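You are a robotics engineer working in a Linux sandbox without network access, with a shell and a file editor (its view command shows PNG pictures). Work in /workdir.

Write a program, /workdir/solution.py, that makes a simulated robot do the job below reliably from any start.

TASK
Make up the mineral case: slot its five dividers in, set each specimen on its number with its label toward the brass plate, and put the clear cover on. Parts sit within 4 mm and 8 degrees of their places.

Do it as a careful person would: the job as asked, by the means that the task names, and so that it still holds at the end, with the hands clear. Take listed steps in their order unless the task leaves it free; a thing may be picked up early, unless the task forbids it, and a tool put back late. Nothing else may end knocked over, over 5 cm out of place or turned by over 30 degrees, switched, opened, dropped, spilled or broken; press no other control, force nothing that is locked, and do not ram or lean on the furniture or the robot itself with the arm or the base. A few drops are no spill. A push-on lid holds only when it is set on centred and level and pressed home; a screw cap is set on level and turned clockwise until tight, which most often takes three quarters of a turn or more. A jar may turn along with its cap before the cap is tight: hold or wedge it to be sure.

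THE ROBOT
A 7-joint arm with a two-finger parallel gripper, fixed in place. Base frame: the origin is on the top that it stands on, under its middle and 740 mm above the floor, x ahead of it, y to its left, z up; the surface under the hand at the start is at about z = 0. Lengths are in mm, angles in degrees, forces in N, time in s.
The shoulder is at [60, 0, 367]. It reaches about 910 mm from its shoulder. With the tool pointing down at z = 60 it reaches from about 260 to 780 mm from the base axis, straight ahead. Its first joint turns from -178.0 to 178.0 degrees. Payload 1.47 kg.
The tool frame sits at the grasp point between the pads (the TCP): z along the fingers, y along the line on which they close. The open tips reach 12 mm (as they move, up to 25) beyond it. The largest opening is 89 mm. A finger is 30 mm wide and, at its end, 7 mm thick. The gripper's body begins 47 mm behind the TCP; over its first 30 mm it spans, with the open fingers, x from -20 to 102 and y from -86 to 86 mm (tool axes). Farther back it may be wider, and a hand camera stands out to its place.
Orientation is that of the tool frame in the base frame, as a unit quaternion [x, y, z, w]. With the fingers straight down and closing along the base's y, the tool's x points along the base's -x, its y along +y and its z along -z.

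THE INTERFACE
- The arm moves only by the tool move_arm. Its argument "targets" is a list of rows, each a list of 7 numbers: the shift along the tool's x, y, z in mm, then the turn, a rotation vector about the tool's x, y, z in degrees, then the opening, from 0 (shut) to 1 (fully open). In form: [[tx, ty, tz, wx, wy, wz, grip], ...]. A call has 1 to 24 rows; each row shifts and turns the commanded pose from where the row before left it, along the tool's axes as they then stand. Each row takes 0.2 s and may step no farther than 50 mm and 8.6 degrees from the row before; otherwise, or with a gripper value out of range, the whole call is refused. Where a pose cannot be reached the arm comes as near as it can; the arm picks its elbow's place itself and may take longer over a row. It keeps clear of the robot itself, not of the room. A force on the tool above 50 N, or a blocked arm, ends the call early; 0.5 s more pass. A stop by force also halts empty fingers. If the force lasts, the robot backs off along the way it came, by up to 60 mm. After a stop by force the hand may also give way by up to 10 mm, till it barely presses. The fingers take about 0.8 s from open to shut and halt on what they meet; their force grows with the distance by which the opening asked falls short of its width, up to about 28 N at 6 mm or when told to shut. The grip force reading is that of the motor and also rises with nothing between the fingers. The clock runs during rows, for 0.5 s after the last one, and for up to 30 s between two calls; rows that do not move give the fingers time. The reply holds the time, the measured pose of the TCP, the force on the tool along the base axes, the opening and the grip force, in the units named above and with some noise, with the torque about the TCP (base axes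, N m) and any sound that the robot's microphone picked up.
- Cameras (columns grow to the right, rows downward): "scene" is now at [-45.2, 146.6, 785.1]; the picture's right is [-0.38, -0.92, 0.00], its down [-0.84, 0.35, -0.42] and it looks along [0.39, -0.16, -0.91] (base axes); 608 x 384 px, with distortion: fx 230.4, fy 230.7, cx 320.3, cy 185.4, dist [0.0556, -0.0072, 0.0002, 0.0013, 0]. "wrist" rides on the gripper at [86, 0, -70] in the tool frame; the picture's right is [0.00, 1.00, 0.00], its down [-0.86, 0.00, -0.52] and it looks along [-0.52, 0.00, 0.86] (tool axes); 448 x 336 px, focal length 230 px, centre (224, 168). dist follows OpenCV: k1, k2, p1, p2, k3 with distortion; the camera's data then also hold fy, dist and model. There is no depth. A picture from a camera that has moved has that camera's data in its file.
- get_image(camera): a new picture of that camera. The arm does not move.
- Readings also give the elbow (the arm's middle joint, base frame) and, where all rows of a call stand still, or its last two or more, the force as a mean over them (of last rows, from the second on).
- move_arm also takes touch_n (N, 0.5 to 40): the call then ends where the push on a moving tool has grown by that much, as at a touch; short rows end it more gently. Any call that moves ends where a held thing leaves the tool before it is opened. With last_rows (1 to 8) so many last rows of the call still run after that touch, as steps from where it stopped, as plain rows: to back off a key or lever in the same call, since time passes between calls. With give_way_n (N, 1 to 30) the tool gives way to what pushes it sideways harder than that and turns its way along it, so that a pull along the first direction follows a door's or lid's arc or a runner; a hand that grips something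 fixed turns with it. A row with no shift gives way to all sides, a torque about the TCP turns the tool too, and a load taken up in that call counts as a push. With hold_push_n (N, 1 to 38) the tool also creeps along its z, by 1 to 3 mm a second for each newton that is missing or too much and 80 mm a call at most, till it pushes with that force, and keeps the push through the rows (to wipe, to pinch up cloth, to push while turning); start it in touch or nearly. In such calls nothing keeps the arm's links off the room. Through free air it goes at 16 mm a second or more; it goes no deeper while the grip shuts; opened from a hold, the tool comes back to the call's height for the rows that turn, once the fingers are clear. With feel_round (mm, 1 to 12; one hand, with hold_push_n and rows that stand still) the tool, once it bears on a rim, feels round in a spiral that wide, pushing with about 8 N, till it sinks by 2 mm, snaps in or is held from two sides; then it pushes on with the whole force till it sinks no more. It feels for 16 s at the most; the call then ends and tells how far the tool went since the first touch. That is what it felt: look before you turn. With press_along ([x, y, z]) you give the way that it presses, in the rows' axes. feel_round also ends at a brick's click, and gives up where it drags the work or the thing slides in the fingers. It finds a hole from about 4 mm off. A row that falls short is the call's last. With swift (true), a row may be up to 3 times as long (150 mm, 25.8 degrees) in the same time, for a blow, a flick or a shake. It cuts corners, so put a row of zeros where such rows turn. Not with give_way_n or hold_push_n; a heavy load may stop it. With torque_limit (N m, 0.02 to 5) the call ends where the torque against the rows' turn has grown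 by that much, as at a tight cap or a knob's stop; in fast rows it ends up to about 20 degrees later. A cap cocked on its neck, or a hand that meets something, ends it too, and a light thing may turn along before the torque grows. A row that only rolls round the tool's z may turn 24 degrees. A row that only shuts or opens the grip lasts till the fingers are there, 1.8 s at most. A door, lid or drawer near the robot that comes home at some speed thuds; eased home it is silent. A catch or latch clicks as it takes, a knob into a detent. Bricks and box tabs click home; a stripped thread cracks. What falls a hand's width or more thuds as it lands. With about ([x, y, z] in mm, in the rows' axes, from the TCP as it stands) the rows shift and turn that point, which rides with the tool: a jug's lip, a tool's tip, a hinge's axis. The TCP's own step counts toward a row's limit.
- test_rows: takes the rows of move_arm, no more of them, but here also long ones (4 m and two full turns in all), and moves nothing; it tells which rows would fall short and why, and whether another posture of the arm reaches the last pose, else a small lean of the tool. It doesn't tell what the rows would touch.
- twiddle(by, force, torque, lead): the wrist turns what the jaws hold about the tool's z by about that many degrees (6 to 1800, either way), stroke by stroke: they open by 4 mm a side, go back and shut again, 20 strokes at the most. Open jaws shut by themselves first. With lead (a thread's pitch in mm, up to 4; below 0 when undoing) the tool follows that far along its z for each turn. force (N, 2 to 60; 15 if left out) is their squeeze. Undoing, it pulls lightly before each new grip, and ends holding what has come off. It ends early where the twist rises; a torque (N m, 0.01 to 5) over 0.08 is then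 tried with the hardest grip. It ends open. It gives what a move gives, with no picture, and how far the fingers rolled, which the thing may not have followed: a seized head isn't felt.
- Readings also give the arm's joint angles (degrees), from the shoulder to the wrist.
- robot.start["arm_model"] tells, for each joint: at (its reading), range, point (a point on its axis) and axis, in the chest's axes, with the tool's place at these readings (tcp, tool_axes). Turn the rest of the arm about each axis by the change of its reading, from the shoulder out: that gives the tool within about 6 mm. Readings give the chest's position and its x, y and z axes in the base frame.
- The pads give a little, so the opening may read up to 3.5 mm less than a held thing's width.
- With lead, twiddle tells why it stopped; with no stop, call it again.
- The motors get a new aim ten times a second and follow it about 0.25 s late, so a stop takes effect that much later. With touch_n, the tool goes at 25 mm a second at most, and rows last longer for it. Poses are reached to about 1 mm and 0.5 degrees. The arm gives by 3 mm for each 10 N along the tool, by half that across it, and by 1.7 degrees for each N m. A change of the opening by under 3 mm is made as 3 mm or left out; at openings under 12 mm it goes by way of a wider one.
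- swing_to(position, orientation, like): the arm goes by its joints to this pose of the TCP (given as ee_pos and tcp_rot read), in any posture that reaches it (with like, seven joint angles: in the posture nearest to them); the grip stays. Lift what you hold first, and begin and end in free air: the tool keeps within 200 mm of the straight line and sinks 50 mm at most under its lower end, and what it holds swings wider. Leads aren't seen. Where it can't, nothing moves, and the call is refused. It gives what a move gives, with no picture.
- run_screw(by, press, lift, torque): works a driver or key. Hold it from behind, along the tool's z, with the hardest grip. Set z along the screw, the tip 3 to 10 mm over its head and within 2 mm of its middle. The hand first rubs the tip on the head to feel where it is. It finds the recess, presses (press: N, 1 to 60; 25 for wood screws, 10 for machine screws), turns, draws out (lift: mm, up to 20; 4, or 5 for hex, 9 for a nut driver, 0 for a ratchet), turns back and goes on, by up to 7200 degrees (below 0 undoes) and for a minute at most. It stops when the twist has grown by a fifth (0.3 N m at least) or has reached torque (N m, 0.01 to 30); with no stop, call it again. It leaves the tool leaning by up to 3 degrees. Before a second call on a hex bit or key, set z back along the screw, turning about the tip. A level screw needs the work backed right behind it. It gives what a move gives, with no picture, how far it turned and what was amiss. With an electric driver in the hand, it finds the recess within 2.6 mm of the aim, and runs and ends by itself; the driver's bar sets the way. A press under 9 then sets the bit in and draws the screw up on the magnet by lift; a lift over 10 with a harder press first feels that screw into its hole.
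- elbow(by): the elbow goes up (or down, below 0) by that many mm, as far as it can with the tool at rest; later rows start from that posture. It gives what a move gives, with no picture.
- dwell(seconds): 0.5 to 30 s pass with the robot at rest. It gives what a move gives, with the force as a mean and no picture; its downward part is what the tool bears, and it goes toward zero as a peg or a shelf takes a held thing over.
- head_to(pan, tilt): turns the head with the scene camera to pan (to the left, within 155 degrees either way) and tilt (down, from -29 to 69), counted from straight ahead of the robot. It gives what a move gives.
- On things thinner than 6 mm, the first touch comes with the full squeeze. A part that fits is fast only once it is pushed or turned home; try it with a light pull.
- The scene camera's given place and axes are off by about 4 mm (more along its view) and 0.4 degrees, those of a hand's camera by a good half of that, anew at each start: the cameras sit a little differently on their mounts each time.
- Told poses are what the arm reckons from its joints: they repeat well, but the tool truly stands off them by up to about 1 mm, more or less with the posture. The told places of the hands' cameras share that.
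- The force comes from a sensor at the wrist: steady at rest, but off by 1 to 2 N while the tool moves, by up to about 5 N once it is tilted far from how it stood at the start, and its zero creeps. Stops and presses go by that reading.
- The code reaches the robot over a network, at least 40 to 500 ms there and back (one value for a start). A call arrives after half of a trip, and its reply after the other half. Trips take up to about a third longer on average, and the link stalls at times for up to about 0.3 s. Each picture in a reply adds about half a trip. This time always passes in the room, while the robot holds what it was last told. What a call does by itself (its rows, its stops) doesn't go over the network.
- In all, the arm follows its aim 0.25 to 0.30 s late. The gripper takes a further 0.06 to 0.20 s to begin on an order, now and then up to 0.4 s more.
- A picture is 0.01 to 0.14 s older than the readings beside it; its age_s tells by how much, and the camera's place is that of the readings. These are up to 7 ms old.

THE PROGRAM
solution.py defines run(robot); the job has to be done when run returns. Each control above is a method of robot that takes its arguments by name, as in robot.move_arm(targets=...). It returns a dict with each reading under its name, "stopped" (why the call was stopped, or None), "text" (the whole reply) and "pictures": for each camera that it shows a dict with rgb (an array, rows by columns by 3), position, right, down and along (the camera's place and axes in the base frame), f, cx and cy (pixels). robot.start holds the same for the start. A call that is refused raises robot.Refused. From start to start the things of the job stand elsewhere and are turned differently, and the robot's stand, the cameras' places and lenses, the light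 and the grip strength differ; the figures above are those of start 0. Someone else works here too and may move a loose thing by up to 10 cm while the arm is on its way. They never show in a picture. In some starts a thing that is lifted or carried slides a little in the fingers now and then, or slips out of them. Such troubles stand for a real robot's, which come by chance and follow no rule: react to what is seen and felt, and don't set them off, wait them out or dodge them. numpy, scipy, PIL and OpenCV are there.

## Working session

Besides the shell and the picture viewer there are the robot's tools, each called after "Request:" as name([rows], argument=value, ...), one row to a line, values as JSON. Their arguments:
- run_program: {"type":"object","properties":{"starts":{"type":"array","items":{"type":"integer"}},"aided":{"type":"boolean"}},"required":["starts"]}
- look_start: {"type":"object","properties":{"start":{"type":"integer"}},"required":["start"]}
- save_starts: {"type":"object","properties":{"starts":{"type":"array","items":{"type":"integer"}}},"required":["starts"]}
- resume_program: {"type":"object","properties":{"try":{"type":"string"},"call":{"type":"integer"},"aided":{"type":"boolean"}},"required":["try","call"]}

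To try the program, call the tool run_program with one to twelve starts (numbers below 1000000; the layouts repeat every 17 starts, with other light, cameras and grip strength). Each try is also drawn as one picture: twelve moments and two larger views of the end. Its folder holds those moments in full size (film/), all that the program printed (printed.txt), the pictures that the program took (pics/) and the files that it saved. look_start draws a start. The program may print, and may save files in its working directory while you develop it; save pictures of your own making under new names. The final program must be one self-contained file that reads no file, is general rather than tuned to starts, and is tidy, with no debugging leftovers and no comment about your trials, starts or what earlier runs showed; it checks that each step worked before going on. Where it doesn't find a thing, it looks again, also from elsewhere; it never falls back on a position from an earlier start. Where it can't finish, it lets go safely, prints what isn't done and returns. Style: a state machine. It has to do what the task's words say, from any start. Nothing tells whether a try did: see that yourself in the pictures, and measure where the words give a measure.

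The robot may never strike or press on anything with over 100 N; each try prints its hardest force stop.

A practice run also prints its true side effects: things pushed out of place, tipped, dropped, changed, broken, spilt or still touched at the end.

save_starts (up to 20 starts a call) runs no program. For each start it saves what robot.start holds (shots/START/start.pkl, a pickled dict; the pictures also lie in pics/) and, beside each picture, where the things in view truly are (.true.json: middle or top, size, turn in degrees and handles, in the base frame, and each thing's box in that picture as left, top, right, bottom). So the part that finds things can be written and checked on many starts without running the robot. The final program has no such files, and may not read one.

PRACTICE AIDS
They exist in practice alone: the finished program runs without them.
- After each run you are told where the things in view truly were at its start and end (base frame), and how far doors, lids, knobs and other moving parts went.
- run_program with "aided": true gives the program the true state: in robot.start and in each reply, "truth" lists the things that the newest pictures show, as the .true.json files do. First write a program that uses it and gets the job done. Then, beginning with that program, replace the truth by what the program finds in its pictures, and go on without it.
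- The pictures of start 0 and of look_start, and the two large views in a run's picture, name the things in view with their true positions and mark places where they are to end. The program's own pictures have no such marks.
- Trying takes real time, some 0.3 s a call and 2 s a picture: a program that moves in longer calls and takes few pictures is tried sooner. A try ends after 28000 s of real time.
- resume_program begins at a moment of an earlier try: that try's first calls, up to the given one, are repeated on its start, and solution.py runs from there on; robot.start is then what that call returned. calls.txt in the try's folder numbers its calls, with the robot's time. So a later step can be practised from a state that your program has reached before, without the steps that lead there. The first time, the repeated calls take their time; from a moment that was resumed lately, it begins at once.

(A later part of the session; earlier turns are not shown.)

```bash
cd /workdir && cat src/f_find.py src/m_arm.py | cut -c1-400
```

```text
# ---------------------------------------------------------------- finding things

MAT = (-450, -170, 450, 170)


def find_bench(pictures):
    """The bench's frame from the outline of its mat, which is bluer than the wood around it: (score, pose)."""
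    step = 8.0
    grid = plane_grid(upright(300, 0, -4), 1700, 2100, step)
    total, count = 0, 0
    for picture in pictures:
        colour, seen = picture.flatten(grid)
        seen &= ~PLATE.hides(picture.eye, grid)
        slope, inner = slopes(colour[..., 2] - colour[..., 0], seen, 1.0, 0.04)
        total, count = total + slope, count + inner
    slope = (total / np.maximum(count, 1)[..., None]).astype(np.float32)
    sides = sides_of(oblong(*MAT))
    sides[2:3] = [((450, 170), (210, 170)), ((-210, 170), (-450, 170))]

    def best_at(yaw):
        robot = -grid @ rot(2, yaw)
        allowed = (np.abs(robot[..., 0]) < WALL_SIDE - 80) & (robot[..., 1] < -150) & (robot[..., 1] > BENCH_FRONT - 80)
        score = np.where(allowed, outline_scores(slope, sides, yaw, step), -1)
        at = np.unravel_index(np.argmax(score), score.shape)
        return score[at], yaw, at

    _, yaw, _ = max(map(best_at, np.arange(-180, 180, 2.5)))
    score, yaw, at = max(map(best_at, yaw + np.arange(-2, 2.1, 0.5)))
    return score, upright(*grid[at], yaw)


def leaflet_middle(room, pictures):
    """How far along the bench the leaflet stands, by where its pale paper begins and ends."""
    step, band, width = 4, 7, 100
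    grid = plane_grid(room.bench @ upright(0, LEAFLET_FOOT, 0) @ pose(rot(0, LEAFLET_SLOPE)) @ pose(p=(0, 60, 0)), 800, 70, step)
    total, count = 0, 0
    for picture in pictures:
        colour, seen = picture.flatten(grid)
        pale, seen = np.percentile(colour.min(-1), 65, axis=0), seen.mean(0) > 0.7
        seen = ndimage.minimum_filter1d(seen, 2 * band + 1)
        rise = ndimage.correlate1d(pale, np.r_[-np.ones(band), 0, np.ones(band)] / band, mode='nearest')
        total, count = total + np.clip(rise, -0.8, 0.8) * seen, count + seen
    rise = total / np.maximum(count, 1)
    score = ndimage.maximum_filter1d(rise, 7)[:-width] + ndimage.maximum_filter1d(-rise, 7)[width:]
    return (np.argmax(ndimage.gaussian_filter1d(score, 2)) - len(score) // 2) * step


def fit_room(room, pictures):
    """Sets the bench and the leaflet by their edges in pictures; returns the quality of the bench's fit."""
    mat = Shape(patch_edges(oblong(*MAT), 0, EITHER), (), 25)
    bench = Fit(mat, room.bench, pictures, (12, 12, 0, 0, 0, 1.5), hiders=(PLATE, COLUMN, room.leaflet))
    room.bench, fits = bench.T, []
    foot = room.bench @ upright(leaflet_middle(room, pictures), LEAFLET_FOOT, 0)
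    for width in range(380, 421, 8):
        rise = LEAFLET_RATIO * width * rot(0, LEAFLET_SLOPE)[:, 1]
        left, right = np.array([(-width / 2, 0, 0), (width / 2, 0, 0)])
        board = Shape([(a, b, UP, UP, UNSEEN, BRIGHTER) for a, b in
                       ((left + 0.6 * rise, left), (left, right), (right, right + 0.6 * rise))], (), 20, contrast=0.12)
        for yaw in (-4, 0, 4):
            fit = Fit(board, foot @ upright(0, 0, 0, yaw), pictures, (8, 10, 0, 0, 0, 1.5))
            fits.append((fit.quality, width, fit.T))
    _, width, foot = max(fits, key=lambda fit: fit[0])
    log('leaflet', _, width, (inv(room.bench) @ foot)[:2, 3], yaw_of(inv(room.bench) @ foot), leaflet_middle(room, pictures))
    room.set_leaflet(foot, width + 14)
    return bench.quality


def bench_grid(room, picture, height, step, reach):
    """A level grid over the part of the bench within reach of the spot that a picture looks at."""
    sight = picture.camera[:3, :3] @ (0, -0.1, 1)
    spot = picture.eye + sight * (room.table - picture.eye[2]) / min(sight[2], -0.3)
    u, v, _ = apply(inv(room.bench), spot)
    low = np.maximum((u - reach, v - reach), (-WALL_SIDE - 20, BENCH_FRONT - 20))
    high = np.maximum(np.minimum((u + reach, v + reach), (WALL_SIDE + 20, WALL_BACK + 20)), low + 100)
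    return plane_grid(room.bench @ upright(*(low + high) / 2, height), *(high - low), step)


def candidates(kind, room, picture):
    """Rough poses at which a picture may show a part of a kind, best first: (score, pose)."""
    distance = picture.eye[2] - room.table
    height = {'case': FLOOR, 'specimen': BASE_HEIGHT, 'cover': KNOB_TOP}.get(kind, DIVIDER_HEIGHT)
    step = np.clip(distance / 300, 1.0, 1.5) * (2 if kind == 'case' else 1)
    grid = bench_grid(room, picture, height, step, distance + 30)
    colour, seen = picture.flatten(grid, room)
    seen &= room.on_bench(grid, -15)
    light = colour.mean(2)
    if kind == 'case':
        sides = sides_of(oblong(*PLINTH), False) + sides_of(oblong(*WELL))
        found = peaks(slopes(light, seen, 1.3, 0.03)[0], sides, range(0, 360, 3), grid, 0.15, 60)
    elif kind == 'specimen':
        h = BASE_HALF
        sides = sides_of(oblong(*LABEL)) + [((h, -8), (h, h))[::-1], ((h, h), (-h, h))[::-1], ((-h, h), (-h, -8))[::-1]]
        sides += [((19, -10), (-19, -10))]
        found = peaks(slopes(light, seen, 1.0, 0.1)[0], sides, range(0, 360, 10), grid, 0.25, 14)
    elif kind == 'cover':
        yellow = (colour[..., 0] + colour[..., 1]) / 2 - colour[..., 2]
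        found = peaks(slopes(yellow, seen, 1.0, 0.08)[0], sides_of(circle(KNOB_RADIUS)), [0], grid, 0.4, 14)
    else:
        half, t = HALF_LENGTH[kind], 2.0
        sides = sides_of(oblong(-half, -t, half, t))
        for end in (-half - 18, half + 3):
            sides += sides_of(oblong(end, -t, end + 15, t), False)[::2]
        warm = light + 0.5 * (colour[..., 0] - colour[..., 2])
        found = peaks(slopes(warm, seen, 0.8, 0.05)[0], sides, np.arange(0, 180, 140 / half), grid, 0.25, 8)
    return [(score, raised(T, -height)) for score, T in found]


def digit_spots(picture, case):
    """Where the centres of the digits on the case's floor lie in a picture: {index: pixel}."""
    step = 0.4
    grid = plane_grid(raised(case, FLOOR), 260, 116, step)
    uv = picture.project(grid)
    light = picture.sample(picture.rgb.mean(2), uv)
    paper = cv2.morphologyEx(cv2.GaussianBlur(light, (0, 0), 2), cv2.MORPH_CLOSE,
                             cv2.getStructuringElement(cv2.MORPH_ELLIPSE, (35, 35)))
    ink = 1 - light / (paper + 1)
    unseen = ~picture.shows(uv) | PLATE.hides(picture.eye, grid)
    _, labels, stats, centres = cv2.connectedComponentsWithStats(((ink > 0.3) | unseen).astype(np.uint8))
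    places, area = (centres - (np.array(ink.shape[::-1]) - 1) / 2) * step, stats[:, 4] * step ** 2
    digit_like = (area > 40) & (area < 420) & (stats[:, 2:4].max(1) * step < 36)
    spots = {}
    for index, place in enumerate(DIGITS):
        blobs = np.flatnonzero(digit_like & (np.abs(places - place).max(1) < 15))
        if 1 <= len(blobs) <= (2 if index == 9 else 1) and area[blobs].sum() > 110:
            mask = cv2.dilate(np.isin(labels, blobs).astype(np.uint8), np.ones((7, 7))) > 0
            weight = np.clip((ink / np.percentile(ink[mask], 85) - 0.15) / 0.85, 0, 1) * mask
            centre = (grid * weight[..., None]).sum((0, 1)) / weight.sum()
            if not unseen[mask].any() and np.linalg.norm(apply(inv(case), centre)[:2] - place) < 9:
                spots[index] = picture.project(centre)
    return spots


def digit_outlines(pictures, case, scale):
    """The outlines of the digits on the case's floor, with the ink to their left."""
    step = 0.25
    grid = plane_grid(raised(case, FLOOR), 224 * scale, 80 * scale, step * scale)
    inks = []
    for picture in pictures:
        uv = picture.project(grid)
        light = picture.sample(picture.rgb.mean(2), uv, method=cv2.INTER_CUBIC)
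        paper = cv2.morphologyEx(cv2.GaussianBlur(light, (0, 0), 3), cv2.MORPH_CLOSE, np.ones((45, 45)))
        inks.append(np.ma.array(1 - light / (paper + 1), mask=~picture.shows(uv) | PLATE.hides(picture.eye, grid)))
    ink = np.ma.median(np.ma.stack(inks), axis=0).filled(0)
    contours, _ = cv2.findContours(np.uint8(ink > 0.47 * np.percentile(ink, 97)), cv2.RETR_LIST, cv2.CHAIN_APPROX_NONE)
    return [(cv2.approxPolyDP(contour, 1.4, True)[::-1, 0] - (np.array(ink.shape[::-1]) - 1) / 2) * step
            for contour in contours if 20 < cv2.contourArea(contour) * step ** 2 < 700]


def calibrate(pictures, case, table=None):
    """The camera's true seat on the hand, the case's pose and its scale from the digits in several pictures.

    table is the table's height if that has been felt. Gives (mount, case, scale, typical miss in pixels).
    """
    views = [(picture, digit_spots(picture, case)) for picture in pictures]
    views = [(picture, list(spots), np.array(list(spots.values()))) for picture, spots in views if len(spots) >= 5]
    if len(views) < 2:
        return None
    digits = np.c_[DIGITS, np.full(10, FLOOR)]
    doubt = np.r_[2.5, 2.5, 4, 0.25, 0.25, 0.25, 20, 20, 8, 5, 0.03, np.tile([0.3] * 3 + [0.03] * 3, len(views))]

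    def misses(x):
        points = apply(case @ upright(*x[6:10]), digits * (1 + x[10]))
        return np.concatenate([picture.pixels(apply(inv(picture.told @ from_vector(x[:6]) @ from_vector(own)),
                                                    points[index])) - spots
                               for (picture, index, spots), own in zip(views, x[11:].reshape(-1, 6))]).ravel()

    def residuals(x):
        felt = 0 if table is None else (case[2, 3] + x[8] - table) / 0.3
        return np.r_[misses(x) / 0.08, x / doubt, felt]

    x = least_squares(residuals, np.zeros(len(doubt)), loss='soft_l1', x_scale=doubt).x
    return from_vector(x[:6]), case @ upright(*x[6:10]), 1 + x[10], np.median(np.abs(misses(x)))


def likeness(picture, T, scale):
    """How like each mineral the specimen at a pose looks, by its label's text and its crystal's colour."""
    grid = plane_grid(T @ pose(p=(0, LABEL_Y * scale, BASE_HEIGHT * scale)), 37.6 * scale, 7.2 * scale, 0.25 * scale)
    uv = picture.project(grid)
    crystal = Box(T, *slab((-11, -4, 11, 14), BASE_HEIGHT, 34))
    seen = picture.shows(uv) & ~crystal.hides(picture.eye, grid) & ~PLATE.hides(picture.eye, grid)
    if seen.mean() < 0.6:
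        return np.zeros(len(MINERALS))
    label = picture.sample(picture.rgb, uv)
    light = cv2.GaussianBlur(label.mean(2), (0, 0), 1.5)
    lit = cv2.GaussianBlur(cv2.morphologyEx(light, cv2.MORPH_CLOSE, np.ones((29, 17))), (0, 0), 4)
    ink, weight = (cv2.resize(np.float32(image), (38, 3), interpolation=cv2.INTER_AREA) for image in (-light / (lit + 4), seen))
    prints = np.concatenate([ink[None], np.array([list(text) for _, _, text in MINERALS], float).reshape(-1, 3, 38)])
    weight = (weight > 0.9) + 1e-6
    trend = ndimage.gaussian_filter1d(prints * weight, 5, mode='nearest') / ndimage.gaussian_filter1d(weight, 5, mode='nearest')
    prints = unit(((prints - trend) * weight).reshape(len(prints), -1) + 1e-9)
    body = picture.sample(picture.rgb, picture.project(plane_grid(T @ pose(p=(0, CRYSTAL_Y, 30)), 10, 8, 1)))
    red, green, blue = np.log((np.median(body.reshape(-1, 3), 0) + 4) / (np.percentile(label[seen], 80, axis=0) + 4))
    off = (np.array([red - green, green - blue, (red + green + blue) / 3]) - [tint for _, tint, _ in MINERALS]) / (0.12, 0.12, 0.5)
    return prints[1:] @ prints[0] * seen.mean() ** 0.5 - 0.06 * np.minimum(np.linalg.norm(off, axis=1), 5)


def clear_best(scores):
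    """The number (from 0) of the mineral that these likenesses name; None if in doubt."""
    second, best = np.sort(scores)[-2:]
    return int(np.argmax(scores)) if best > 0.42 and best - second > 0.17 else None


def ends_sharply(pictures, kind, T, scale):
    """Whether a divider's bright top runs its whole length and no farther, as far as that can be seen."""
    half = HALF_LENGTH[kind] * scale
    stretches = [(a, a + 0.4 * half) for a in half * np.array([-0.95, -0.5, 0.1, 0.55])]
    stretches += [(-half - 14, -half - 3), (half + 3, half + 14)]
    for picture in pictures:
        grid = np.array([[[(x, y, DIVIDER_HEIGHT * scale) for x in np.linspace(*stretch, 9)] for y in (-4, 0, 4)]
                         for stretch in stretches])
        colour, seen = picture.flatten(apply(T, grid))
        warm = np.median(colour.mean(-1) + 0.5 * (colour[..., 0] - colour[..., 2]), axis=-1)
        ridge, seen = warm[:, 1] - np.maximum(warm[:, 0], warm[:, 2]), seen.all((1, 2))
        if seen[:4].any():
            typical = np.median(ridge[:4][seen[:4]])
            if (ridge[:4][seen[:4]] < 0.2 * typical).any() or (ridge[4:][seen[4:]] > 0.6 * typical).any():
                return False
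    return True


# ---------------------------------------------------------------- moving the arm


class Setback(Exception):
    """A step did not work out; the state machine looks again and retries."""


class Arm:
    """The robot's arm with its latest readings."""

    def __init__(self, robot):
        self.robot = robot
        self.mount = np.eye(4)
        self.grip = 1.0
        self.read(robot.start)

    def read(self, reply, expected=None):
        """Takes in a reply. aim is the pose that the arm is thought to be holding, about which it sticks and slips."""
        self.T = pose(Rotation.from_quat(reply['tcp_rot']).as_matrix(), reply['ee_pos'])
        self.q = np.array(reply['joint angles'], float)
        self.gap = float(reply['finger_gap'])
        self.force = np.array(reply['wrist_force'], float)
        self.stopped = reply['stopped']
        self.aim = self.T if expected is None or self.stopped else between(self.T, expected, 0.5)

    def picture(self):
        return Picture(self.robot.get_image(camera='wrist')['pictures']['wrist'], self.mount, self.gap)

    def head_picture(self, pan):
        self.read(self.robot.head_to(pan=pan, tilt=60), self.aim)
        return Picture(self.robot.get_image(camera='scene')['pictures']['scene'])

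    def swing(self, q, halvings=2):
        """Goes straight in the joints to a posture, in shorter legs if need be; False if the robot refuses."""
        T, halfway = tool_pose(q), (self.q + q) / 2
        if bulges(self.q, q):
            return self.swing(halfway, halvings) and self.swing(q, halvings)
        try:
            self.read(self.robot.swing_to(position=T[:3, 3].tolist(), like=q.tolist(),
                                          orientation=Rotation.from_matrix(T[:3, :3]).as_quat().tolist()))
        except self.robot.Refused:
            log('refused', self.q, q, halvings)
            return halvings > 0 and self.swing(halfway, halvings - 1) and self.swing(q, halvings - 1)
        if self.stopped:
            raise Setback(self.stopped)
        return True

    def travel(self, room, goal, load=None):
        """Goes to a posture by a free way; False if there is none."""
        for variant in range(2):
            way = room.route(self.q, goal, self.gap, load, variant)
            if way is None:
                log('no route', self.q, goal)
                return False
            if all(self.swing(q) for q in way):
                return True
        return False

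    def rows(self, T, step, turn):
        """Rows that lead straight to T."""
        move = inv(self.aim) @ T
        spin = turn_of(move)
        count = int(np.ceil(max(np.linalg.norm(move[:3, 3]) / step, np.linalg.norm(spin) / turn, 1e-3)))
        back = Rotation.from_rotvec(-np.outer(np.arange(count) / count, spin), degrees=True)
        return [[*shift, *(spin / count).tolist(), self.grip] for shift in back.apply(move[:3, 3] / count).tolist()]

    def go(self, T, step, turn, **options):
        rows, start = self.rows(T, step, turn), self.aim
        for first in range(0, len(rows), 24):
            reply = self.robot.move_arm(targets=rows[first:first + 24], **options)
            self.read(reply, between(start, T, min(1, (first + 24) / len(rows))))
            if self.stopped:
                break

    def feel(self, T, force, step=4.0):
        """Goes straight towards T until the push grows by force; returns whether it met something."""
        self.go(T, step, 2.0, touch_n=force)
        return bool(self.stopped)

    def line(self, T, step=20.0):
        """Goes straight to T."""
        self.go(T, step, 5.0)
        if self.stopped:
            raise Setback(self.stopped)

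    def wait(self, seconds):
        self.read(self.robot.dwell(seconds=seconds), self.aim)

    def open_to(self, gap):
        self.grip = float(np.clip(gap / FULL_OPENING, 0, 1))
        self.read(self.robot.move_arm(targets=[[0, 0, 0, 0, 0, 0, self.grip]]), self.aim)
```

```bash
cd /workdir && cat src/g_plan.py | cut -c1-400
```

```text
# ---------------------------------------------------------------- choosing views and grips

FINGER_HALF = 15.0
CARRY_HEIGHT = 58.0     # of a carried part's underside above the table
STAND_OFF = 55.0        # how far the hand waits behind a grip, with the part in view


def viewpoints(room, target, distance, gap, leans, yaws, near):
    """Postures from which the hand camera sees a point from this distance, easiest first: (cost, angles)."""
    sight = CAMERA_IN_TOOL[:3, :3] @ unit(np.array([0, -0.1, 1]))
    around = target + 28 * np.array([(1, 0, 0), (-1, 0, 0), (0, 1, 0), (0, -1, 0)])
    found = []
    for rank, lean in enumerate(leans):
        for yaw in yaws:
            R = tool_down(yaw, lean)
            eye = target - distance * R @ sight
            T = pose(R, eye - R @ CAMERA_IN_TOOL[:3, 3])
            if room.clearance_at(T, gap, 12) > 6 and not room.hidden(eye, around).any():
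                best = room.posture([T], near)
                if best is not None:
                    found.append((best[0] + 0.6 * rank, best[1]))
    return sorted(found, key=lambda view: view[0])


def loosened(width):
    """The opening that lets go of a thing of this width."""
    return max(width + 6, 12.5)


class Grip:
    """A way to hold a part: the tool's pose in the part's frame, the width pinched, and a cost.

    The fingers' lowest corner is at the height given, and their ends pass through the upright line at place;
    they should do so below firm. early is how far above its seat the part is let go, to spare the dividers.
    On a fallen part all this holds in another frame, and rest tells how the part is turned when it is set down.
    """

    def __init__(self, place, yaw, lean, lowest, width, cost, firm=np.inf, early=0.0, frame=np.eye(4), rest=np.eye(3)):
        R = tool_down(yaw, lean)
        from_corner = FINGER_HALF if width < 5 else max(6.0, FINGER_HALF - abs(lean) / 4)
        crossing = np.array([*place, lowest + from_corner * abs(R[2, 0])])
        tip = crossing + np.sign(lean) * (FINGER_HALF - from_corner) * R[:, 0]
        self.T = frame @ pose(R, tip - tip_reach(width) * R[:, 2])
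        self.place, self.lean, self.width, self.early, self.rest = place, lean, width, early, rest
        self.opening, self.release = width + (11 if width < 5 else 14), loosened(width)
        self.cost = cost + ((lean - 3) / 17) ** 2 + 2 * max(0, crossing[2] - firm)

    def is_among(self, others):
        return any(np.abs((self.T - other.T) * (20, 20, 20, 1)).max() < 4 for other in others)


def grips(part, rough=False):
    """The ways to hold a part, best first; rough adds some that will do to fetch a specimen from a tight spot."""
    leans = (0, 10, -10, 20, -20, 30, -30, 40, -40, 50, -50, 60, -60)
    if part.kind == 'specimen':
        _, firm, pinches = CRYSTALS[part.number]
        low, high = BASE_HEIGHT + 3, DIVIDER_HEIGHT + 1.7
        ways = [((0, CRYSTAL_Y), yaw + turn, lean, lowest, width, cost + extra, firm, early)
                for yaw, width, cost in pinches for turn in (0, 180) for lean in leans
                for lowest, early, extra in ((low, 0, 0), (high, 0, 0.5), (high - 3, 3, 1.2), (low, high - low, 2.2))]
        if rough:
            ways += [((0, 0), yaw + askew, lean, 2.5, 2 * BASE_HALF + abs(askew) / 3, 1 + abs(askew) / 2)
                     for yaw in range(0, 360, 90) for askew in (0, 12, -12) for lean in leans + (45, 55, 65)]
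            ways += [((0, CRYSTAL_Y), yaw + turn, lean, low, width + 2, cost + 6, firm)
                     for yaw, width, cost in pinches for turn in (15, -15, 165, 195) for lean in leans + (55,)]
    elif part.kind == 'cover':
        ways = [((0, 0), yaw, lean, COVER_TOP + 3, 2 * KNOB_RADIUS, (wrap(yaw, 180) / 65) ** 2)
                for yaw in range(0, 360, 30) for lean in leans[:9]]
    else:
        places = (0, 12, -12, 24, -24) if part.kind == 'short' else (0, PITCH, -PITCH, 2 * PITCH, -2 * PITCH)
        ways = [((x, 0), yaw, lean, lowest, 2 * DIVIDER_HALF, 3 * (x / places[3]) ** 2 + extra)
                for x in places for yaw in (0, 180) for lean in leans[:9]
                for lowest, extra in ((8, abs(lean) / 12), (3.5, 1.0)) if lowest < 5 or abs(lean) < 25]
    return sorted((Grip(*way) for way in ways), key=lambda grip: grip.cost)


def stray_grips(part):
    """The ways to hold a fallen part, best first.

    A toppled specimen is taken by its base and set down tipped: so little that it comes to stand, or else
    on its side. A divider that lies flat is taken by its edges.
    """
    ways = grips(part, rough=True) if tilt_of(part.T) < 55 else []
    if part.kind == 'specimen':
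        ways += [Grip((0, 0), 0, 0, -7, 2 * BASE_HALF, cost + x / 12 + ((side * (lean - tip) - 10) / 20) ** 2,
                      frame=upright(0, 0, BASE_HEIGHT / 2, yaw) @ pose(rot(1, side * lean), (side * x, 0, 0)),
                      rest=rot(1, -side * tip) @ rot(2, -yaw))
                 for yaw in range(0, 360, 90) for side in (1, -1) for x in (6, 12, 18)
                 for tip, cost in ((28, 0), (38, 1.5), (100, 18)) for lean in range(tip - 20, tip + 66, 7)]
        ways += [Grip((0, 0), turn, 0, 19.5 if yaw % 90 else 15.5, BASE_HEIGHT, cost,
                      frame=upright(0, 0, BASE_HEIGHT / 2, yaw) @ pose(rot(0, -90)), rest=rot(0, tip) @ rot(2, -yaw))
                 for yaw in range(0, 360, 45) for turn in (0, 180) for tip, cost in ((44, 13), (95, 20))]
    elif part.kind in HALF_LENGTH:
        places = np.r_[0, 8, np.arange(18, HALF_LENGTH[part.kind], 12)]
        ways += [Grip((x, 0), yaw, lean, lowest, DIVIDER_HEIGHT, cost + abs(x) / 12 + 5 * (abs(x) > 8) + 7 * (lean != 0),
                      frame=pose(rot(0, roll), (0, 0, DIVIDER_HEIGHT / 2)), rest=rot(0, -roll))
                 for x in np.union1d(places, -places) for yaw in (0, 180) for roll in (90, -90) for lean in (0, 20, -20, 40)
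                 for lowest, cost in ((-3, 4), (0.7, 7), (1.8, 16))]
    for grip in ways:
        T = part.T @ grip.T
        grip.cost += ((180 - tilt_of(T)) / 20) ** 2 + 12 * T[2, 1] ** 2
    return sorted((grip for grip in ways if tilt_of(part.T @ grip.T) > 114), key=lambda grip: grip.cost)


def by_edges(part, grip):
    return part.kind in HALF_LENGTH and grip.width == DIVIDER_HEIGHT


def backed(T, distance):
    return T @ pose(p=(0, 0, -distance))


def all_clear(room, poses, gap, margin, ignore=(), load=None):
    """Whether the hand can go straight through these poses."""
    way = [between(A, B, share) for A, B in zip(poses, poses[1:]) for share in (0, 0.15, 0.4, 0.7)] + poses[-1:]
    way = np.array(way)
    return room.hand_clearance(way[:, :3, :3], way[:, :3, 3], gap, margin, ignore, load).min() > 0


class Reach:
    """The hand's way to a grip or a seat and out again: its poses and the arm's posture at the first."""

    def __init__(self, poses, cost, q):
        self.poses, self.cost, self.q = poses, cost, q


def reach_to_take(room, part, at, grip, near):
    """How to come to a part that stands at a pose, and lift it; None if that can't be done."""
    T = at @ grip.T
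    before = backed(T, STAND_OFF)
    if not all_clear(room, [before, T], grip.opening, 1.5, (part,)):
        return None
    load = apply(inv(grip.T), part.outline())
    rise = room.table + CARRY_HEIGHT - part.lowest(at)
    slanted = [[raised(T, up), backed(raised(T, up), back)] for up in (14, 5) for back in (45, 90)]
    for lift in [[raised(T, rise)]] + slanted:
        if all_clear(room, [T] + lift, grip.width, 1.5, (part,)) and all_clear(room, lift, grip.width, 4, (part,), load):
            best = room.posture([before, T] + lift, near)
            if best is not None:
                return Reach([before, T] + lift, best[0] + len(lift) - 1, best[1])
    return None


def reach_to_set(room, part, at, hold, grip, near):
    """How to lower a part, held with the tool at hold in its frame, to a pose; None if that can't be done."""
    at = raised(at, grip.early)
    T = at @ hold
    for height in (CARRY_HEIGHT, CARRY_HEIGHT - 14):
        above = raised(T, room.table + height + 6 * (part.kind == 'cover') - part.lowest(at))
        if (all_clear(room, [above, T], grip.release, 0.3, (part,))
                and all_clear(room, [above], grip.width, 6, (part,), apply(inv(hold), part.outline()))):
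            best = room.posture([above, T], near)
            if best is not None:
                return Reach([above, T], *best)
    return None


def can_carry(room, part, grip, take, put):
    """Whether the part can be kept upright on the way, which is in doubt where the forearm has to roll far."""
    lifted = follow(take.q, take.poses[-1])[0][0]
    load = apply(inv(grip.T), part.outline())
    return abs(lifted[4] - put.q[4]) < 90 or room.route(lifted, put.q, grip.width, load, spreads=(60,)) is not None


def turned_seats(part, seat):
    """The poses in which a part fits its seat: all but the specimens go in either way round."""
    return [seat] if part.kind == 'specimen' else [seat, seat @ upright(0, 0, 0, 180)]


class Plan:
    def __init__(self, cost, grip, take, goal, final):
        self.cost, self.grip, self.take, self.goal, self.final = cost, grip, take, goal, final


def direct_plan(room, part, at, seat, near):
    """The easiest single grip that brings a part from a pose to its seat, or None."""
    best = None
    for grip in grips(part):
        if best is not None and grip.cost + 1 > best.cost:
            break
        if at is part.T and grip.is_among(part.shunned):
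            continue
        take = reach_to_take(room, part, at, grip, near)
        for goal in turned_seats(part, seat) if take else ():
            put = reach_to_set(room, part, goal, grip.T, grip, take.q)
            if put is None or (best is not None and grip.cost + take.cost + put.cost >= best.cost):
                continue
            if can_carry(room, part, grip, take, put):
                best = Plan(grip.cost + take.cost + put.cost, grip, take, goal, True)
    return best


def free_spots(room, part, near):
    """Places on the bench with room to set a part down and take it again, nearest to a pose first."""
    grid = plane_grid(room.bench, 1100, 700, 30).reshape(-1, 3)
    size = np.linalg.norm(part.slabs()[0][1][:2])
    radius = np.linalg.norm(grid[:, :2] - SHOULDER[:2], axis=1)
    spare = np.full(len(grid), np.inf)
    for box in [boxes[0] for name, boxes in room.things.items() if name is not part] + room.pegs:
        spare = np.minimum(spare, box.distance(grid))
    good = room.on_bench(grid, 100) & (radius > 300) & (radius < 600) & (spare > min(size, 70) + 28)
    cost = np.linalg.norm(grid - near[:3, 3], axis=1) + 2 * np.abs(radius - 430) - 3 * np.minimum(spare, size + 60)
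    spots = []
    for spot in grid[good][np.argsort(cost[good])]:
        if all(np.linalg.norm(spot - other) > 70 for other in spots):
            spots.append(spot)
    return spots


def resting_poses(room, part, hold, grip, near_pose, near):
    """Free poses on the bench at which a held part can be set down."""
    for spot in free_spots(room, part, near_pose)[:5]:
        found = []
        for yaw in range(0, 360, 30):
            at = upright(*spot, yaw) @ pose(grip.rest, -part.lowest(pose(grip.rest)) * UP)
            if room.things_distance(apply(at, part.outline()) + 14 * UP, (part,)).min() > 13:
                put = reach_to_set(room, part, at, hold, grip, near)
                if put is not None:
                    found.append((put.cost, yaw, at))
        yield from (at for *_, at in sorted(found, key=lambda rest: rest[:2])[:3])


def make_plan(room, part, seat, near):
    """A plan that brings a part to its seat, or else to a spot from which a second grip does; or None."""
    direct = direct_plan(room, part, part.T, seat, near)
    if direct is not None and direct.cost < 14:
        return direct
    takes = []
    for grip in grips(part, rough=True):
        if takes and grip.cost > min(take[0] for take in takes):
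            break
        take = None if grip.is_among(part.shunned) else reach_to_take(room, part, part.T, grip, near)
        if take is not None:
            takes.append((grip.cost + take.cost, grip, take))
    if takes:
        cost, grip, take = min(takes, key=lambda option: option[0])
        for at, _ in zip(resting_poses(room, part, grip.T, grip, part.T, take.q), range(4)):
            second = direct_plan(room, part, at, seat, near)
            if second is not None and (direct is None or second.cost + 5 < direct.cost):
                return Plan(cost + second.cost, grip, take, at, False)
    return direct


def plan_to_right(room, part, near):
    """A plan that brings a fallen part to a free spot on the bench, as upright as may be; or None."""
    for spare in (None, 7):
        for grip in stray_grips(part):
            grip.opening = grip.opening if spare is None else max(grip.width + spare, grip.release)
            take = None if grip.is_among(part.shunned) else reach_to_take(room, part, part.T, grip, near)
            for at in resting_poses(room, part, grip.T, grip, part.T, take.q) if take else ():
                return Plan(grip.cost + take.cost, grip, take, at, False)
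    return None


def plan_to_drag(room, part, near):
    """A plan that draws a flat divider, under the shut fingers, to where there is more room beside it; or None."""
    if part.kind not in HALF_LENGTH or abs(part.T[2, 1]) < 0.97:
        return None
    top = apply(part.T, part.outline()) + 2 * UP
    beside = [box for box in room.solids(top[0], 300) + room.pegs
              if box not in room.things[part] and box.high[2] > top[:, 2].mean()]

    def room_beside(offset):
        return np.min([box.distance(top + offset) for box in beside] + [np.full(len(top), 16)], axis=0)

    offsets = [length * rot(2, yaw)[:, 0] for length in (16, 28) for yaw in range(0, 360, 20)]
    offsets = [offset for offset in offsets if min(room_beside(share * offset).min() for share in (0.3, 0.6, 1)) > 0]
    for offset in sorted(offsets, key=lambda offset: -room_beside(offset).mean())[:4]:
        for grip in stray_grips(part):
            at = raised(shifted(part.T @ grip.T, 3 * unit(offset)), 3)
            poses = [backed(at, STAND_OFF), at, shifted(at, offset), raised(shifted(at, offset), STAND_OFF)]
            if all_clear(room, poses, 0, 1.5, (part,)) and (best := room.posture(poses, near)):
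                return Plan(best[0], None, Reach(poses, *best), shifted(part.T, offset), False)
    return None


def tipping_postures(room, part, hold, near):
    """Postures over free spots in which the fingers point a little upward, a held divider's top edge uppermost."""
    sideways = pose(rot(0, -105 * np.sign(hold[2, 1])))
    load, options = apply(inv(hold), part.outline()), []
    for spot in free_spots(room, part, tool_pose(near))[:6]:
        for height in (240, 300, 360):
            for yaw in range(0, 360, 30):
                T = pose(tool_down(yaw), spot + height * UP) @ sideways
                best = room.posture([T], near) if room.clearance_at(T, 30, 20, load=load) > 0 else None
                options += [(best[0] + height / 60, best[1])] if best else []
    return [q for _, q in sorted(options, key=lambda option: option[0])]


def head_room(room, case):
    """How far the cover stays from the robot's plate, the walls and the leaflet as it comes down on the case."""
    rim = apply(case, Part('cover', None).outline())
    return min(room.fixed_distance(rim + FLOOR * UP).min(), stand_distance(rim * (1, 1, 0) + PLATE.T[2, 3] * UP).min())


def plan_to_shift(room, case, origin, contents, near):
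    """A plan that slides the case, pinched at a wall, to where it has more head room; or None.

    The case stays within a short way of origin; contents are the parts that are in it.
    """
    own = ('case', *contents)
    others = room.pegs + [boxes[0] for name, boxes in room.things.items() if name not in own]
    plinth = plane_grid(room.things['case'][0].T, *2 * room.things['case'][0].half[:2] + 3, 4)
    options = []
    for length in range(12, 40, 3):
        for offset in length * rot(2, np.arange(0, 360, 20))[:, :, 0]:
            goal = shifted(case, offset)
            spare = min(box.distance(plinth + offset).min() for box in others)
            if spare > 1 and apart(goal, origin) < 40 and head_room(room, goal) > max(head_room(room, case), 0) + 6:
                options.append((length / 3 - min(head_room(room, goal), 25) - min(spare, 20) / 2, goal))
    ways = [((x, side * (WALLS[3] + WELL[3]) / 2), yaw, abs(x) / 30)
            for x in (0, -PITCH, PITCH) for side in (1, -1) for yaw in (0, 180)]
    holds = [Grip(place, yaw, lean, FLOOR + 3, WALLS[3] - WELL[3], cost) for place, yaw, cost in ways
             for lean in (0, 10, -10, 20, -20)]
    for _, goal in sorted(options, key=lambda option: option[0])[:3]:
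        plans = []
        for grip in holds:
            poses = [backed(case @ grip.T, STAND_OFF), case @ grip.T, goal @ grip.T, raised(goal @ grip.T, STAND_OFF)]
            if all_clear(room, poses[:2], grip.opening, 1.5, ('case',)) and all_clear(room, poses[1:], grip.opening, 1.5, own):
                best = room.posture(poses, near)
                plans += [Plan(grip.cost + best[0], grip, Reach(poses, *best), goal, False)] if best else []
        if plans:
            return min(plans, key=lambda plan: plan.cost)
    return None
```

```bash
cd /workdir && cat src/n_scene.py | cut -c1-260
```

```text
# ---------------------------------------------------------------- knowing where things are

WANTED = {'long': 1, 'specimen': 10, 'cover': 1, 'short': 4}
LEAST_SCORE = {'long': 0.55, 'specimen': 0.35, 'cover': 0.55, 'short': 0.47}
LEAST_QUALITY = {'long': 0.42, 'specimen': 0.4, 'cover': 0.38, 'short': 0.42, 'case': 0.35}
TURN_DOUBT = {'long': 0.4, 'specimen': 2.0, 'cover': 0.4, 'short': 0.8, 'case': 0.4}    # degrees to a millimetre


class Scene:
    """What is known of the room, the case and the parts, and the ways of looking for them."""

    def __init__(self, arm):
        self.arm = arm
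        start = arm.robot.start['pictures']
        self.first_pictures = [Picture(start['scene']), Picture(start['wrist'], gap=arm.gap)]
        self.room = Room(find_bench(self.first_pictures)[1])
        self.expect_anything(True)
        self.scale, self.shapes = 1.0, make_shapes(1.0)
        self.case, self.case_origin, self.digits = None, None, []
        self.room_pictures, self.case_pictures = [], []
        self.parts, self.lost = [], []
        self.overviews, self.proposals, self.rejected, self.tried = [], [], [], []
        self.load = None

    def expect_anything(self, unknown):
        """While parts are unaccounted for, the hand keeps above the height of the tallest."""
        self.room.things.pop('unknown', None)
        if unknown:
            self.room.things['unknown'] = [Box(self.room.bench, (-700, -500, -50), (700, 500, KNOB_TOP - 8))]

    def place(self, part, T):
        part.T = T
        self.room.things[part] = part.boxes()

    def forget(self, part):
        self.room.things.pop(part, None)
        if part in self.parts:
            self.parts.remove(part)
            self.lost.append(part)

    def seated(self, *kinds):
        return [part for part in self.parts if part.seated and part.kind in (kinds or WANTED)]

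    def missing(self):
        return [kind for kind, count in WANTED.items() if sum(part.kind == kind for part in self.parts) < count]

    def seat(self, part):
        return self.case @ seat_in_case(part.kind, part.number, self.scale)

    def place_case(self, T):
        for part in self.parts:
            if part.seated:
                self.place(part, T @ inv(self.case) @ part.T)
        self.case = T
        self.room.things['case'] = [Box(T, *self.scale * np.array(bulk)) for bulk in [slab(PLINTH, 0, FLOOR)] + wall_slabs()]

    def hiders(self, *subjects):
        boxes = [PLATE, COLUMN, self.room.leaflet]
        for name, more in self.room.things.items():
            if name not in (*subjects, 'unknown') and getattr(name, 'kind', None) != 'cover':
                boxes += more
        return boxes

    def fit(self, part, pictures, doubt, guess=None):
        """Fits a part that stands level, within about doubt millimetres of where it is thought to be."""
        spread = (doubt, doubt, 0.25, 0, 0, doubt * TURN_DOUBT[part.kind])
        guess = part.T if guess is None else guess
        near = [box for box in self.hiders(part) if box.distance(guess[:3, 3]) < 200]
        fit = Fit(self.shapes[part.kind], guess, pictures, spread, hiders=near)
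        fit.T = upright(*fit.T[:2, 3], guess[2, 3], yaw_of(fit.T))
        fit.good = fit.quality > LEAST_QUALITY[part.kind] and fit.count >= 14
        return fit

    def follow_case(self, picture, held=None, at=None):
        """Corrects the case's pose by a picture; returns False if the picture shows that it is not there.

        held is a part in the hand, and at its pose.
        """
        dividers = self.seated(*HALF_LENGTH)
        veiled = any(part.kind == 'cover' and (part.seated or part is held) for part in self.parts)
        shape = case_shape(self.scale, self.digits, dividers, veiled)
        hiders = self.hiders('case', *dividers) + (held.boxes(at) if held and not veiled else [])
        near, far = (Fit(shape, self.case, [picture], (doubt, doubt, 0.15, 0, 0, 0.3 * doubt), hiders=hiders)
                     for doubt in (0.6, 4.0))
        log('  case', near.quality, near.count, near.move, 'far', far.quality, far.move, 'err', err_case(near.T))
        fit = far if far.quality > near.quality + 0.05 else near
        if fit.count < 25:
            return True
        if fit.quality > 0.4:
            self.place_case(upright(*fit.T[:2, 3], self.case[2, 3], yaw_of(fit.T)))
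        return fit.quality > 0.4

    def find_case(self):
        """Looks for the case around where it was."""
        for distance in (300, 400, 480):
            picture = self.look(apply(self.case, (0, 0, FLOOR)), distance)
            rough = picture and self.spot_case([picture])
            if rough is not None:
                self.place_case(rough)
                picture = self.look(apply(self.case, (0, 0, FLOOR)), 220)
                if picture is not None and self.follow_case(picture):
                    self.case_origin = self.case
                    return
        raise Setback('the case is gone')

    def in_seat(self, part, picture):
        """Whether a picture shows a part in its seat; None if it doesn't show enough of the seat."""
        shape = self.shapes['label' if part.kind == 'specimen' else part.kind]
        fit = Fit(shape, self.seat(part), [picture], (1.0, 1.0, 0.3, 0, 0, TURN_DOUBT[part.kind]), hiders=self.hiders(part))
        named = clear_best(likeness(picture, fit.T, self.scale)) if part.kind == 'specimen' else None
        log('  seat', part, fit.quality, fit.count, fit.move, named, 'err', err(part, self.seat(part), True))
        if fit.count < 10:
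            return None
        if fit.quality < 0.3 or np.abs(fit.move[:2]).max() > 3.3 or named not in (None, part.number):
            return False
        if part.kind == 'specimen' and named is None:
            return False if fit.count > 16 and fit.quality < 0.7 else None
        return True

    def look(self, target, distance, leans=(25, 10, 40, -10), yaws=range(0, 360, 20)):
        """A picture of a point from about this distance; None if the hand can't get there."""
        for farther, tries in ((1, leans), (1.25, (25, 5, 45, -15, -35, 65))):
            views = viewpoints(self.room, np.asarray(target), distance * farther, self.arm.gap, tries, yaws, self.arm.q)
            for _, q in views[:2] + views[2:14:3]:
                if self.arm.travel(self.room, q, self.load):
                    return self.arm.picture()
        return None

    def look_around(self, target, distance, count):
        """Pictures of a point from up to this many directions that lie well apart."""
        target, pictures = np.asarray(target), []
        views = viewpoints(self.room, target, distance, self.arm.gap, (5, 25, 45, -15), range(0, 360, 30), self.arm.q)
        if len(views) < 2 * count:
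            views += viewpoints(self.room, target, 1.3 * distance, self.arm.gap, (5, 25, 45, -15, 65, -35), range(0, 360, 30), self.arm.q)

        def merit(view):
            cost, q = view
            sight = unit((tool_pose(q) @ CAMERA_IN_TOOL)[:3, 3] - target)
            novelty = min([np.linalg.norm(sight - unit(picture.eye - target)) for picture in pictures] + [0.55])
            return 20 * novelty - cost / 2 - np.abs(q - self.arm.q).max() / 100

        while views and len(pictures) < count:
            views.sort(key=merit)
            if self.arm.travel(self.room, views.pop()[1], self.load):
                pictures.append(self.arm.picture())
        return pictures

    def overview(self, target, distance):
        picture = self.look(target, distance)
        if picture is not None:
            self.overviews.append(picture)
        return picture

    def measure_room(self):
        """Finds the bench with its walls and the leaflet, from the middle outward."""
        room, self.overviews = self.room, []
        self.overview(apply(room.bench, (0, -20, 0)), 470)
        room.bench = find_bench(self.first_pictures + self.overviews)[1]
        fit_room(room, self.overviews or self.first_pictures)
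        room.slack = 25.0
        for side in (-330, 330):
            self.overview(apply(room.bench, (side, -10, 0)), 470)
        if not self.overviews or fit_room(room, self.overviews) < 0.17:
            self.first_pictures += self.overviews + [self.arm.head_picture(pan) for pan in (-60, 0, 60)]
            room.bench, room.slack = find_bench(self.first_pictures)[1], 45.0
            raise Setback('the mat is not where it seemed to be')
        room.slack, self.room_pictures = 0.0, self.overviews[:]
        self.expect_anything(True)

    def spot_case(self, pictures):
        """The case's rough pose in any of these pictures, or None."""
        fits = []
        for picture in pictures:
            for _, T in candidates('case', self.room, picture)[:2]:
                for other_way in (0, 180):
                    for shift in (-6, 6):
                        guess = T @ upright(0, shift, 0, other_way)
                        if self.case is None or abs(wrap(yaw_of(guess) - yaw_of(self.case))) < 90:
                            fit = Fit(self.shapes['case'], guess, [picture], (4, 4, 0, 0, 0, 1.5), hiders=(PLATE, COLUMN))
                            digits = len(digit_spots(picture, fit.T)) if fit.quality > 0.3 else 0
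                            fits.append((fit.quality * min(1, fit.count / 60) + digits / 40, fit.T))
        score, T = max(fits, key=lambda fit: fit[0], default=(0, None))
        return T if score > LEAST_QUALITY['case'] else None

    def measure_case(self):
        """Looks at the empty case from all sides, which also tells how the camera sits on the hand."""
        rough = self.spot_case(self.overviews)
        while rough is None and (target := self.least_seen(330)) is not None:
            rough = self.spot_case(filter(None, [self.overview(target, 330)]))
        self.case_pictures, self.tried = [], []
        if rough is None:
            raise Setback('the case is not to be seen')
        middle, heading = apply(rough, (0, 0, FLOOR)), yaw_of(rough)
        for turn, distance, leans in ((90, 200, (0, 12, -15)), (0, 240, (28, 15, 40)), (270, 200, (28, 12, 40)),
                                      (180, 240, (0, 15, -15))):
            picture = self.look(middle, distance, leans, heading + turn + np.array([0, -20, 20, -40, 40]))
            if picture is not None:
                self.case_pictures.append(picture)
        if not (self.case_pictures and len(digit_spots(self.case_pictures[-1], rough)) > 2 and self.calibrate(rough)):
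            self.overviews = []
            self.overview(middle, 400)
            raise Setback('the numbers in the case are not clear')

    def calibrate(self, rough, table=None):
        """Sets the camera's seat, the table's height and all that depends on them; returns whether that worked."""
        found = calibrate(self.case_pictures + self.room_pictures, rough, table)
        if found is None or found[3] > 0.2:
            return False
        self.arm.mount, self.case_origin, self.scale, _ = found
        for picture in self.room_pictures + self.case_pictures + self.overviews + sum((p.pictures for p in self.parts), []):
            picture.mount = self.arm.mount
        self.room.bench[2, 3] = self.case_origin[2, 3]
        fit_room(self.room, self.room_pictures)
        self.room.set_pegs()
        self.shapes, self.digits = make_shapes(self.scale), digit_outlines(self.case_pictures, self.case_origin, self.scale)
        self.place_case(self.case_origin)
        for part in self.parts:
            part.T[2, 3] = self.room.table
            self.place(part, self.fit(part, part.pictures, 1.0).T)
        return True

    def is_taken(self, part):
        """Whether a part would stand inside the case or another part."""
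        length, width = np.maximum(2 * np.array(part.slabs()[0][1][:2]) - 7, 1)
        points = plane_grid(raised(part.T, 3), length, width, 4)
        boxes = [boxes[0] for name, boxes in self.room.things.items() if name not in (part, 'unknown')]
        inside = np.array([box.distance(points) < 1.5 for box in boxes]).any(0)
        return inside.mean() > (0.3 if part.kind in HALF_LENGTH else 0.02) or not self.room.on_bench(part.T[:3, 3], 5)

    def propose(self, picture):
        """Notes the places where a picture seems to show parts of the kinds that are missing."""
        for kind in self.missing():
            for score, T in candidates(kind, self.room, picture)[:25]:
                part = Part(kind, T)
                if score < LEAST_SCORE[kind] or (kind != 'cover' and self.is_taken(part)):
                    continue
                guesses = [T @ upright(0, 0, 0, yaw) for yaw in range(0, 180, 4)] if kind == 'cover' else [T]
                if kind == 'specimen':
                    guesses.append(T @ upright(0, 2 * LABEL_Y, 0, 180))
                fit = max((self.fit(part, [picture], 4 if kind == 'cover' else 2.5, guess) for guess in guesses),
                          key=lambda fit: fit.quality * min(1, fit.count / 45))
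                if fit.quality > LEAST_QUALITY[kind] - 0.06:
                    part.T = fit.T
                    self.proposals.append((score + fit.quality, part))

    def next_proposal(self):
        """The most likely of the noted places that is still of interest, or None."""
        missing = self.missing()
        self.proposals = [(merit, part) for merit, part in self.proposals
                          if part.kind in missing and not self.is_taken(part)
                          and not any(kind == part.kind and apart(T, part.T) < 5 for kind, T in self.rejected)]
        if not self.proposals:
            return None
        kind = min((part.kind for _, part in self.proposals), key=missing.index)
        best = max(merit for merit, part in self.proposals if part.kind == kind)
        likely = [(merit, part) for merit, part in self.proposals if part.kind == kind and merit > min(best, 1.35) - 0.2]
        _, nearest = min(likely, key=lambda proposal: apart(proposal[1].T, self.arm.T))
        _, chosen = max((proposal for proposal in likely if apart(proposal[1].T, nearest.T) < 45), key=lambda p: p[0])
        self.proposals = [(merit, part) for merit, part in self.proposals if part is not chosen]
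        return chosen

    def close_view(self, part, attempt):
        heading, sideways = yaw_of(part.T), np.array([0, 15, -15, 30, -30, 180, 195, 165, 210, 150])
        if part.kind == 'specimen':
            leans = ((25, 12, 38), (12, 0, 38), (38, 0, -15))[attempt % 3]
            label = apply(part.T, (0, -6, BASE_HEIGHT))
            yaws = range(0, 360, 20) if attempt == 0 else heading + 90 + np.arange(-80, 81, 20)
            return self.look(label, 185, leans, yaws)
        distance = {'short': 190, 'long': 215, 'cover': 235}[part.kind]
        leans = ((25, 12, 38), (8, 38, -8))[attempt % 2]
        top = apply(part.T, (0, 0, part.slabs()[0][1][2]))
        picture = self.look(top, distance, leans, heading + 90 + sideways + 40 * (attempt % 2))
        return picture or self.look(top, distance + 50, leans)

    def fit_any_way_round(self, part, picture):
        """Fits a part in a close view; a specimen in each way that it may be turned, keeping the most convincing."""
        turns = [upright(0, 0, 0, yaw) for yaw in range(0, 360, 90)] + [upright(0, 2 * LABEL_Y, 0, 180)]
        if part.kind != 'specimen':
            return self.fit(part, [picture], 3.0)
        fits = [self.fit(part, [picture], 3.0, part.T @ turn) for turn in turns]
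        return max(fits, key=lambda fit: fit.quality + (clear_best(likeness(picture, fit.T, self.scale)) is not None))

    def inspect(self, part):
        """Looks closely at a part until its label is read or two views agree on it; returns whether it is there."""
        part.pictures, doubts, scores = [], 0, 0
        for attempt in range(4):
            picture = self.close_view(part, attempt)
            fit = picture and self.fit_any_way_round(part, picture)
            if not (fit and fit.good) or (part.kind in HALF_LENGTH and not ends_sharply([picture], part.kind, fit.T, self.scale)):
                doubts += 1
                if doubts > 1 + len(part.pictures) or (fit and fit.count > 20 and fit.quality < 0.25):
                    return False
                continue
            if apart(fit.T, part.T) > 4 or abs(wrap(yaw_of(fit.T) - yaw_of(part.T))) > 45:
                part.pictures, scores = [], 0
            part.pictures.append(picture)
            part.T = self.fit(part, part.pictures, 1.0, fit.T).T
            if self.is_taken(part):
                return False
            if part.kind == 'specimen':
                seen = likeness(picture, fit.T, self.scale)
                part.number, scores = clear_best(seen), scores + seen
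                if part.number is not None:
                    return True
            elif len(part.pictures) > 1:
                return True
        unclaimed = set(range(len(MINERALS))) - {other.number for other in self.parts if other.kind == 'specimen'}
        if part.kind == 'specimen' and len(part.pictures) > 1 and len(unclaimed) == 1:
            part.number = unclaimed.pop()
            return scores[part.number] >= max(scores.max() - 0.2, 0.36 * len(part.pictures))
        return False

    def admit(self, part):
        """Takes an inspected part into the list, in place of an older record of the same one."""
        for other in self.parts[:]:
            if other.kind == part.kind != 'short' and other.number == part.number:
                self.forget(other)
        records = [other for other in self.lost if other.kind == part.kind and (part.kind == 'short' or other.number == part.number)]
        if records:
            record = min(records, key=lambda other: apart(other.T, part.T))
            part.failures, part.shunned = record.failures, record.shunned
            self.lost.remove(record)
        self.parts.append(part)
        self.place(part, part.T)

    def free_seats(self, kind):
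        """The poses of the empty seats for a kind of part, by number."""
        numbers = set(range(WANTED[kind])) - {part.number for part in self.seated(kind)}
        return {number: self.case @ seat_in_case(kind, number, self.scale) for number in sorted(numbers)}

    def retrieve(self, part, spot):
        """Looks around a spot for a lost part, in whatever way it lies; returns whether it is there."""
        extra = {'long': 40, 'cover': 70}.get(part.kind, 0)
        target = np.r_[spot[:2], self.room.table + BASE_HEIGHT]
        pictures = self.look_around(target, 260 + extra, 4)
        if apart(self.case, pose(p=target)) < 200 and not any(self.follow_case(picture) for picture in pictures):
            self.find_case()
        kinds = [StraySearch] + [LabelSearch] * (part.kind == 'specimen')
        searches = ([CoverSearch(self.room, target, self.shapes['cover'])] if part.kind == 'cover'
                    else [kind(self.room, part, target, self.hiders(), self.scale) for kind in kinds])
        seats = self.free_seats(part.kind)
        finds = [(*search.best_fit(search.rough_poses(pictures)[:36] + list(seats.values()), pictures), search)
                 for search in searches if pictures]
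        merit, T, search = max(finds, key=lambda find: find[0], default=(0, None, None))
        if merit > 0.65:
            merit, T = search.best_fit([T], pictures + self.look_around(apply(T, search.middle), 190 + extra, 3))
        log('NOTE stray', part, merit, T is not None and (T[:3, 3], round(tilt_of(T)), err(part, T, True)))
        if merit < 0.8:
            return False
        part.T, part.seated, part.fallen = T, False, False
        for number, seat in seats.items():
            if (part.kind == 'short' or number == part.number) and any(lies_at(T, way) for way in turned_seats(part, seat)):
                part.T, part.number, part.seated = seat, number, True
        if not part.seated:
            other_way_up = part.kind in HALF_LENGTH and T[2, 2] < -0.9
            part.T, number = upright(*apply(T, search.middle)[:2], self.room.table, heading_of(T)), part.number
            if not ((other_way_up or lies_at(T, part.T)) and self.inspect(part)):
                part.number, part.fallen = number, True
                part.T = raised(T, max(0, self.room.table - part.lowest(T)))
        self.admit(part)
        return True

    def least_seen(self, distance):
        """The middle of the largest stretch of bench that no overview has shown well; None if none is left."""
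        grid = plane_grid(raised(self.room.bench, BASE_HEIGHT), 1200, 860, 20)
        unseen = self.room.on_bench(grid, 22) & (np.linalg.norm(grid - SHOULDER, axis=-1) < 1000)
        unseen &= PLATE.distance(grid + 70 * UP) > 0
        for picture in self.overviews:
            ray = picture.eye - grid
            near = (np.linalg.norm(ray, axis=-1) < 1.25 * distance) & (unit(ray)[..., 2] > 0.72)
            unseen &= ~ndimage.binary_erosion(picture.covers(grid, self.room) & near, np.ones((3, 3)), border_value=1)
        for target in self.tried:
            unseen &= np.linalg.norm(grid - target, axis=-1) > 70
        if unseen.sum() < 3:
            return None
        density = ndimage.gaussian_filter(unseen.astype(float), distance / 90, mode='constant') * unseen
        self.tried.append(grid[np.unravel_index(np.argmax(density), density.shape)])
        return self.tried[-1]

    def find_parts(self, hints=()):
        """Looks over the bench, again and from nearer, until every part is found; returns whether all are.

        hints are the places to begin with, the likeliest last.
        """
        if hints:
            self.overviews, self.proposals, self.rejected = [], [], []
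        fresh, hints, self.tried = self.overviews[:], list(hints), []
        for distance in (470, 330, 250):
            while True:
                for picture in fresh:
                    self.propose(picture)
                while (part := self.next_proposal()) is not None:
                    guess = part.T
                    if self.inspect(part):
                        self.admit(part)
                    else:
                        self.rejected.append((part.kind, guess))
                        log('rejected', part.kind, guess[:3, 3])
                if not self.missing():
                    return True
                target, farthest = (hints.pop(), 330) if hints else (self.least_seen(distance), distance)
                if target is None:
                    break
                log('overview', farthest, target, self.missing())
                fresh = list(filter(None, [self.overview(target, farthest)]))
            fresh, self.tried, self.rejected = [], [], []
        return False
```

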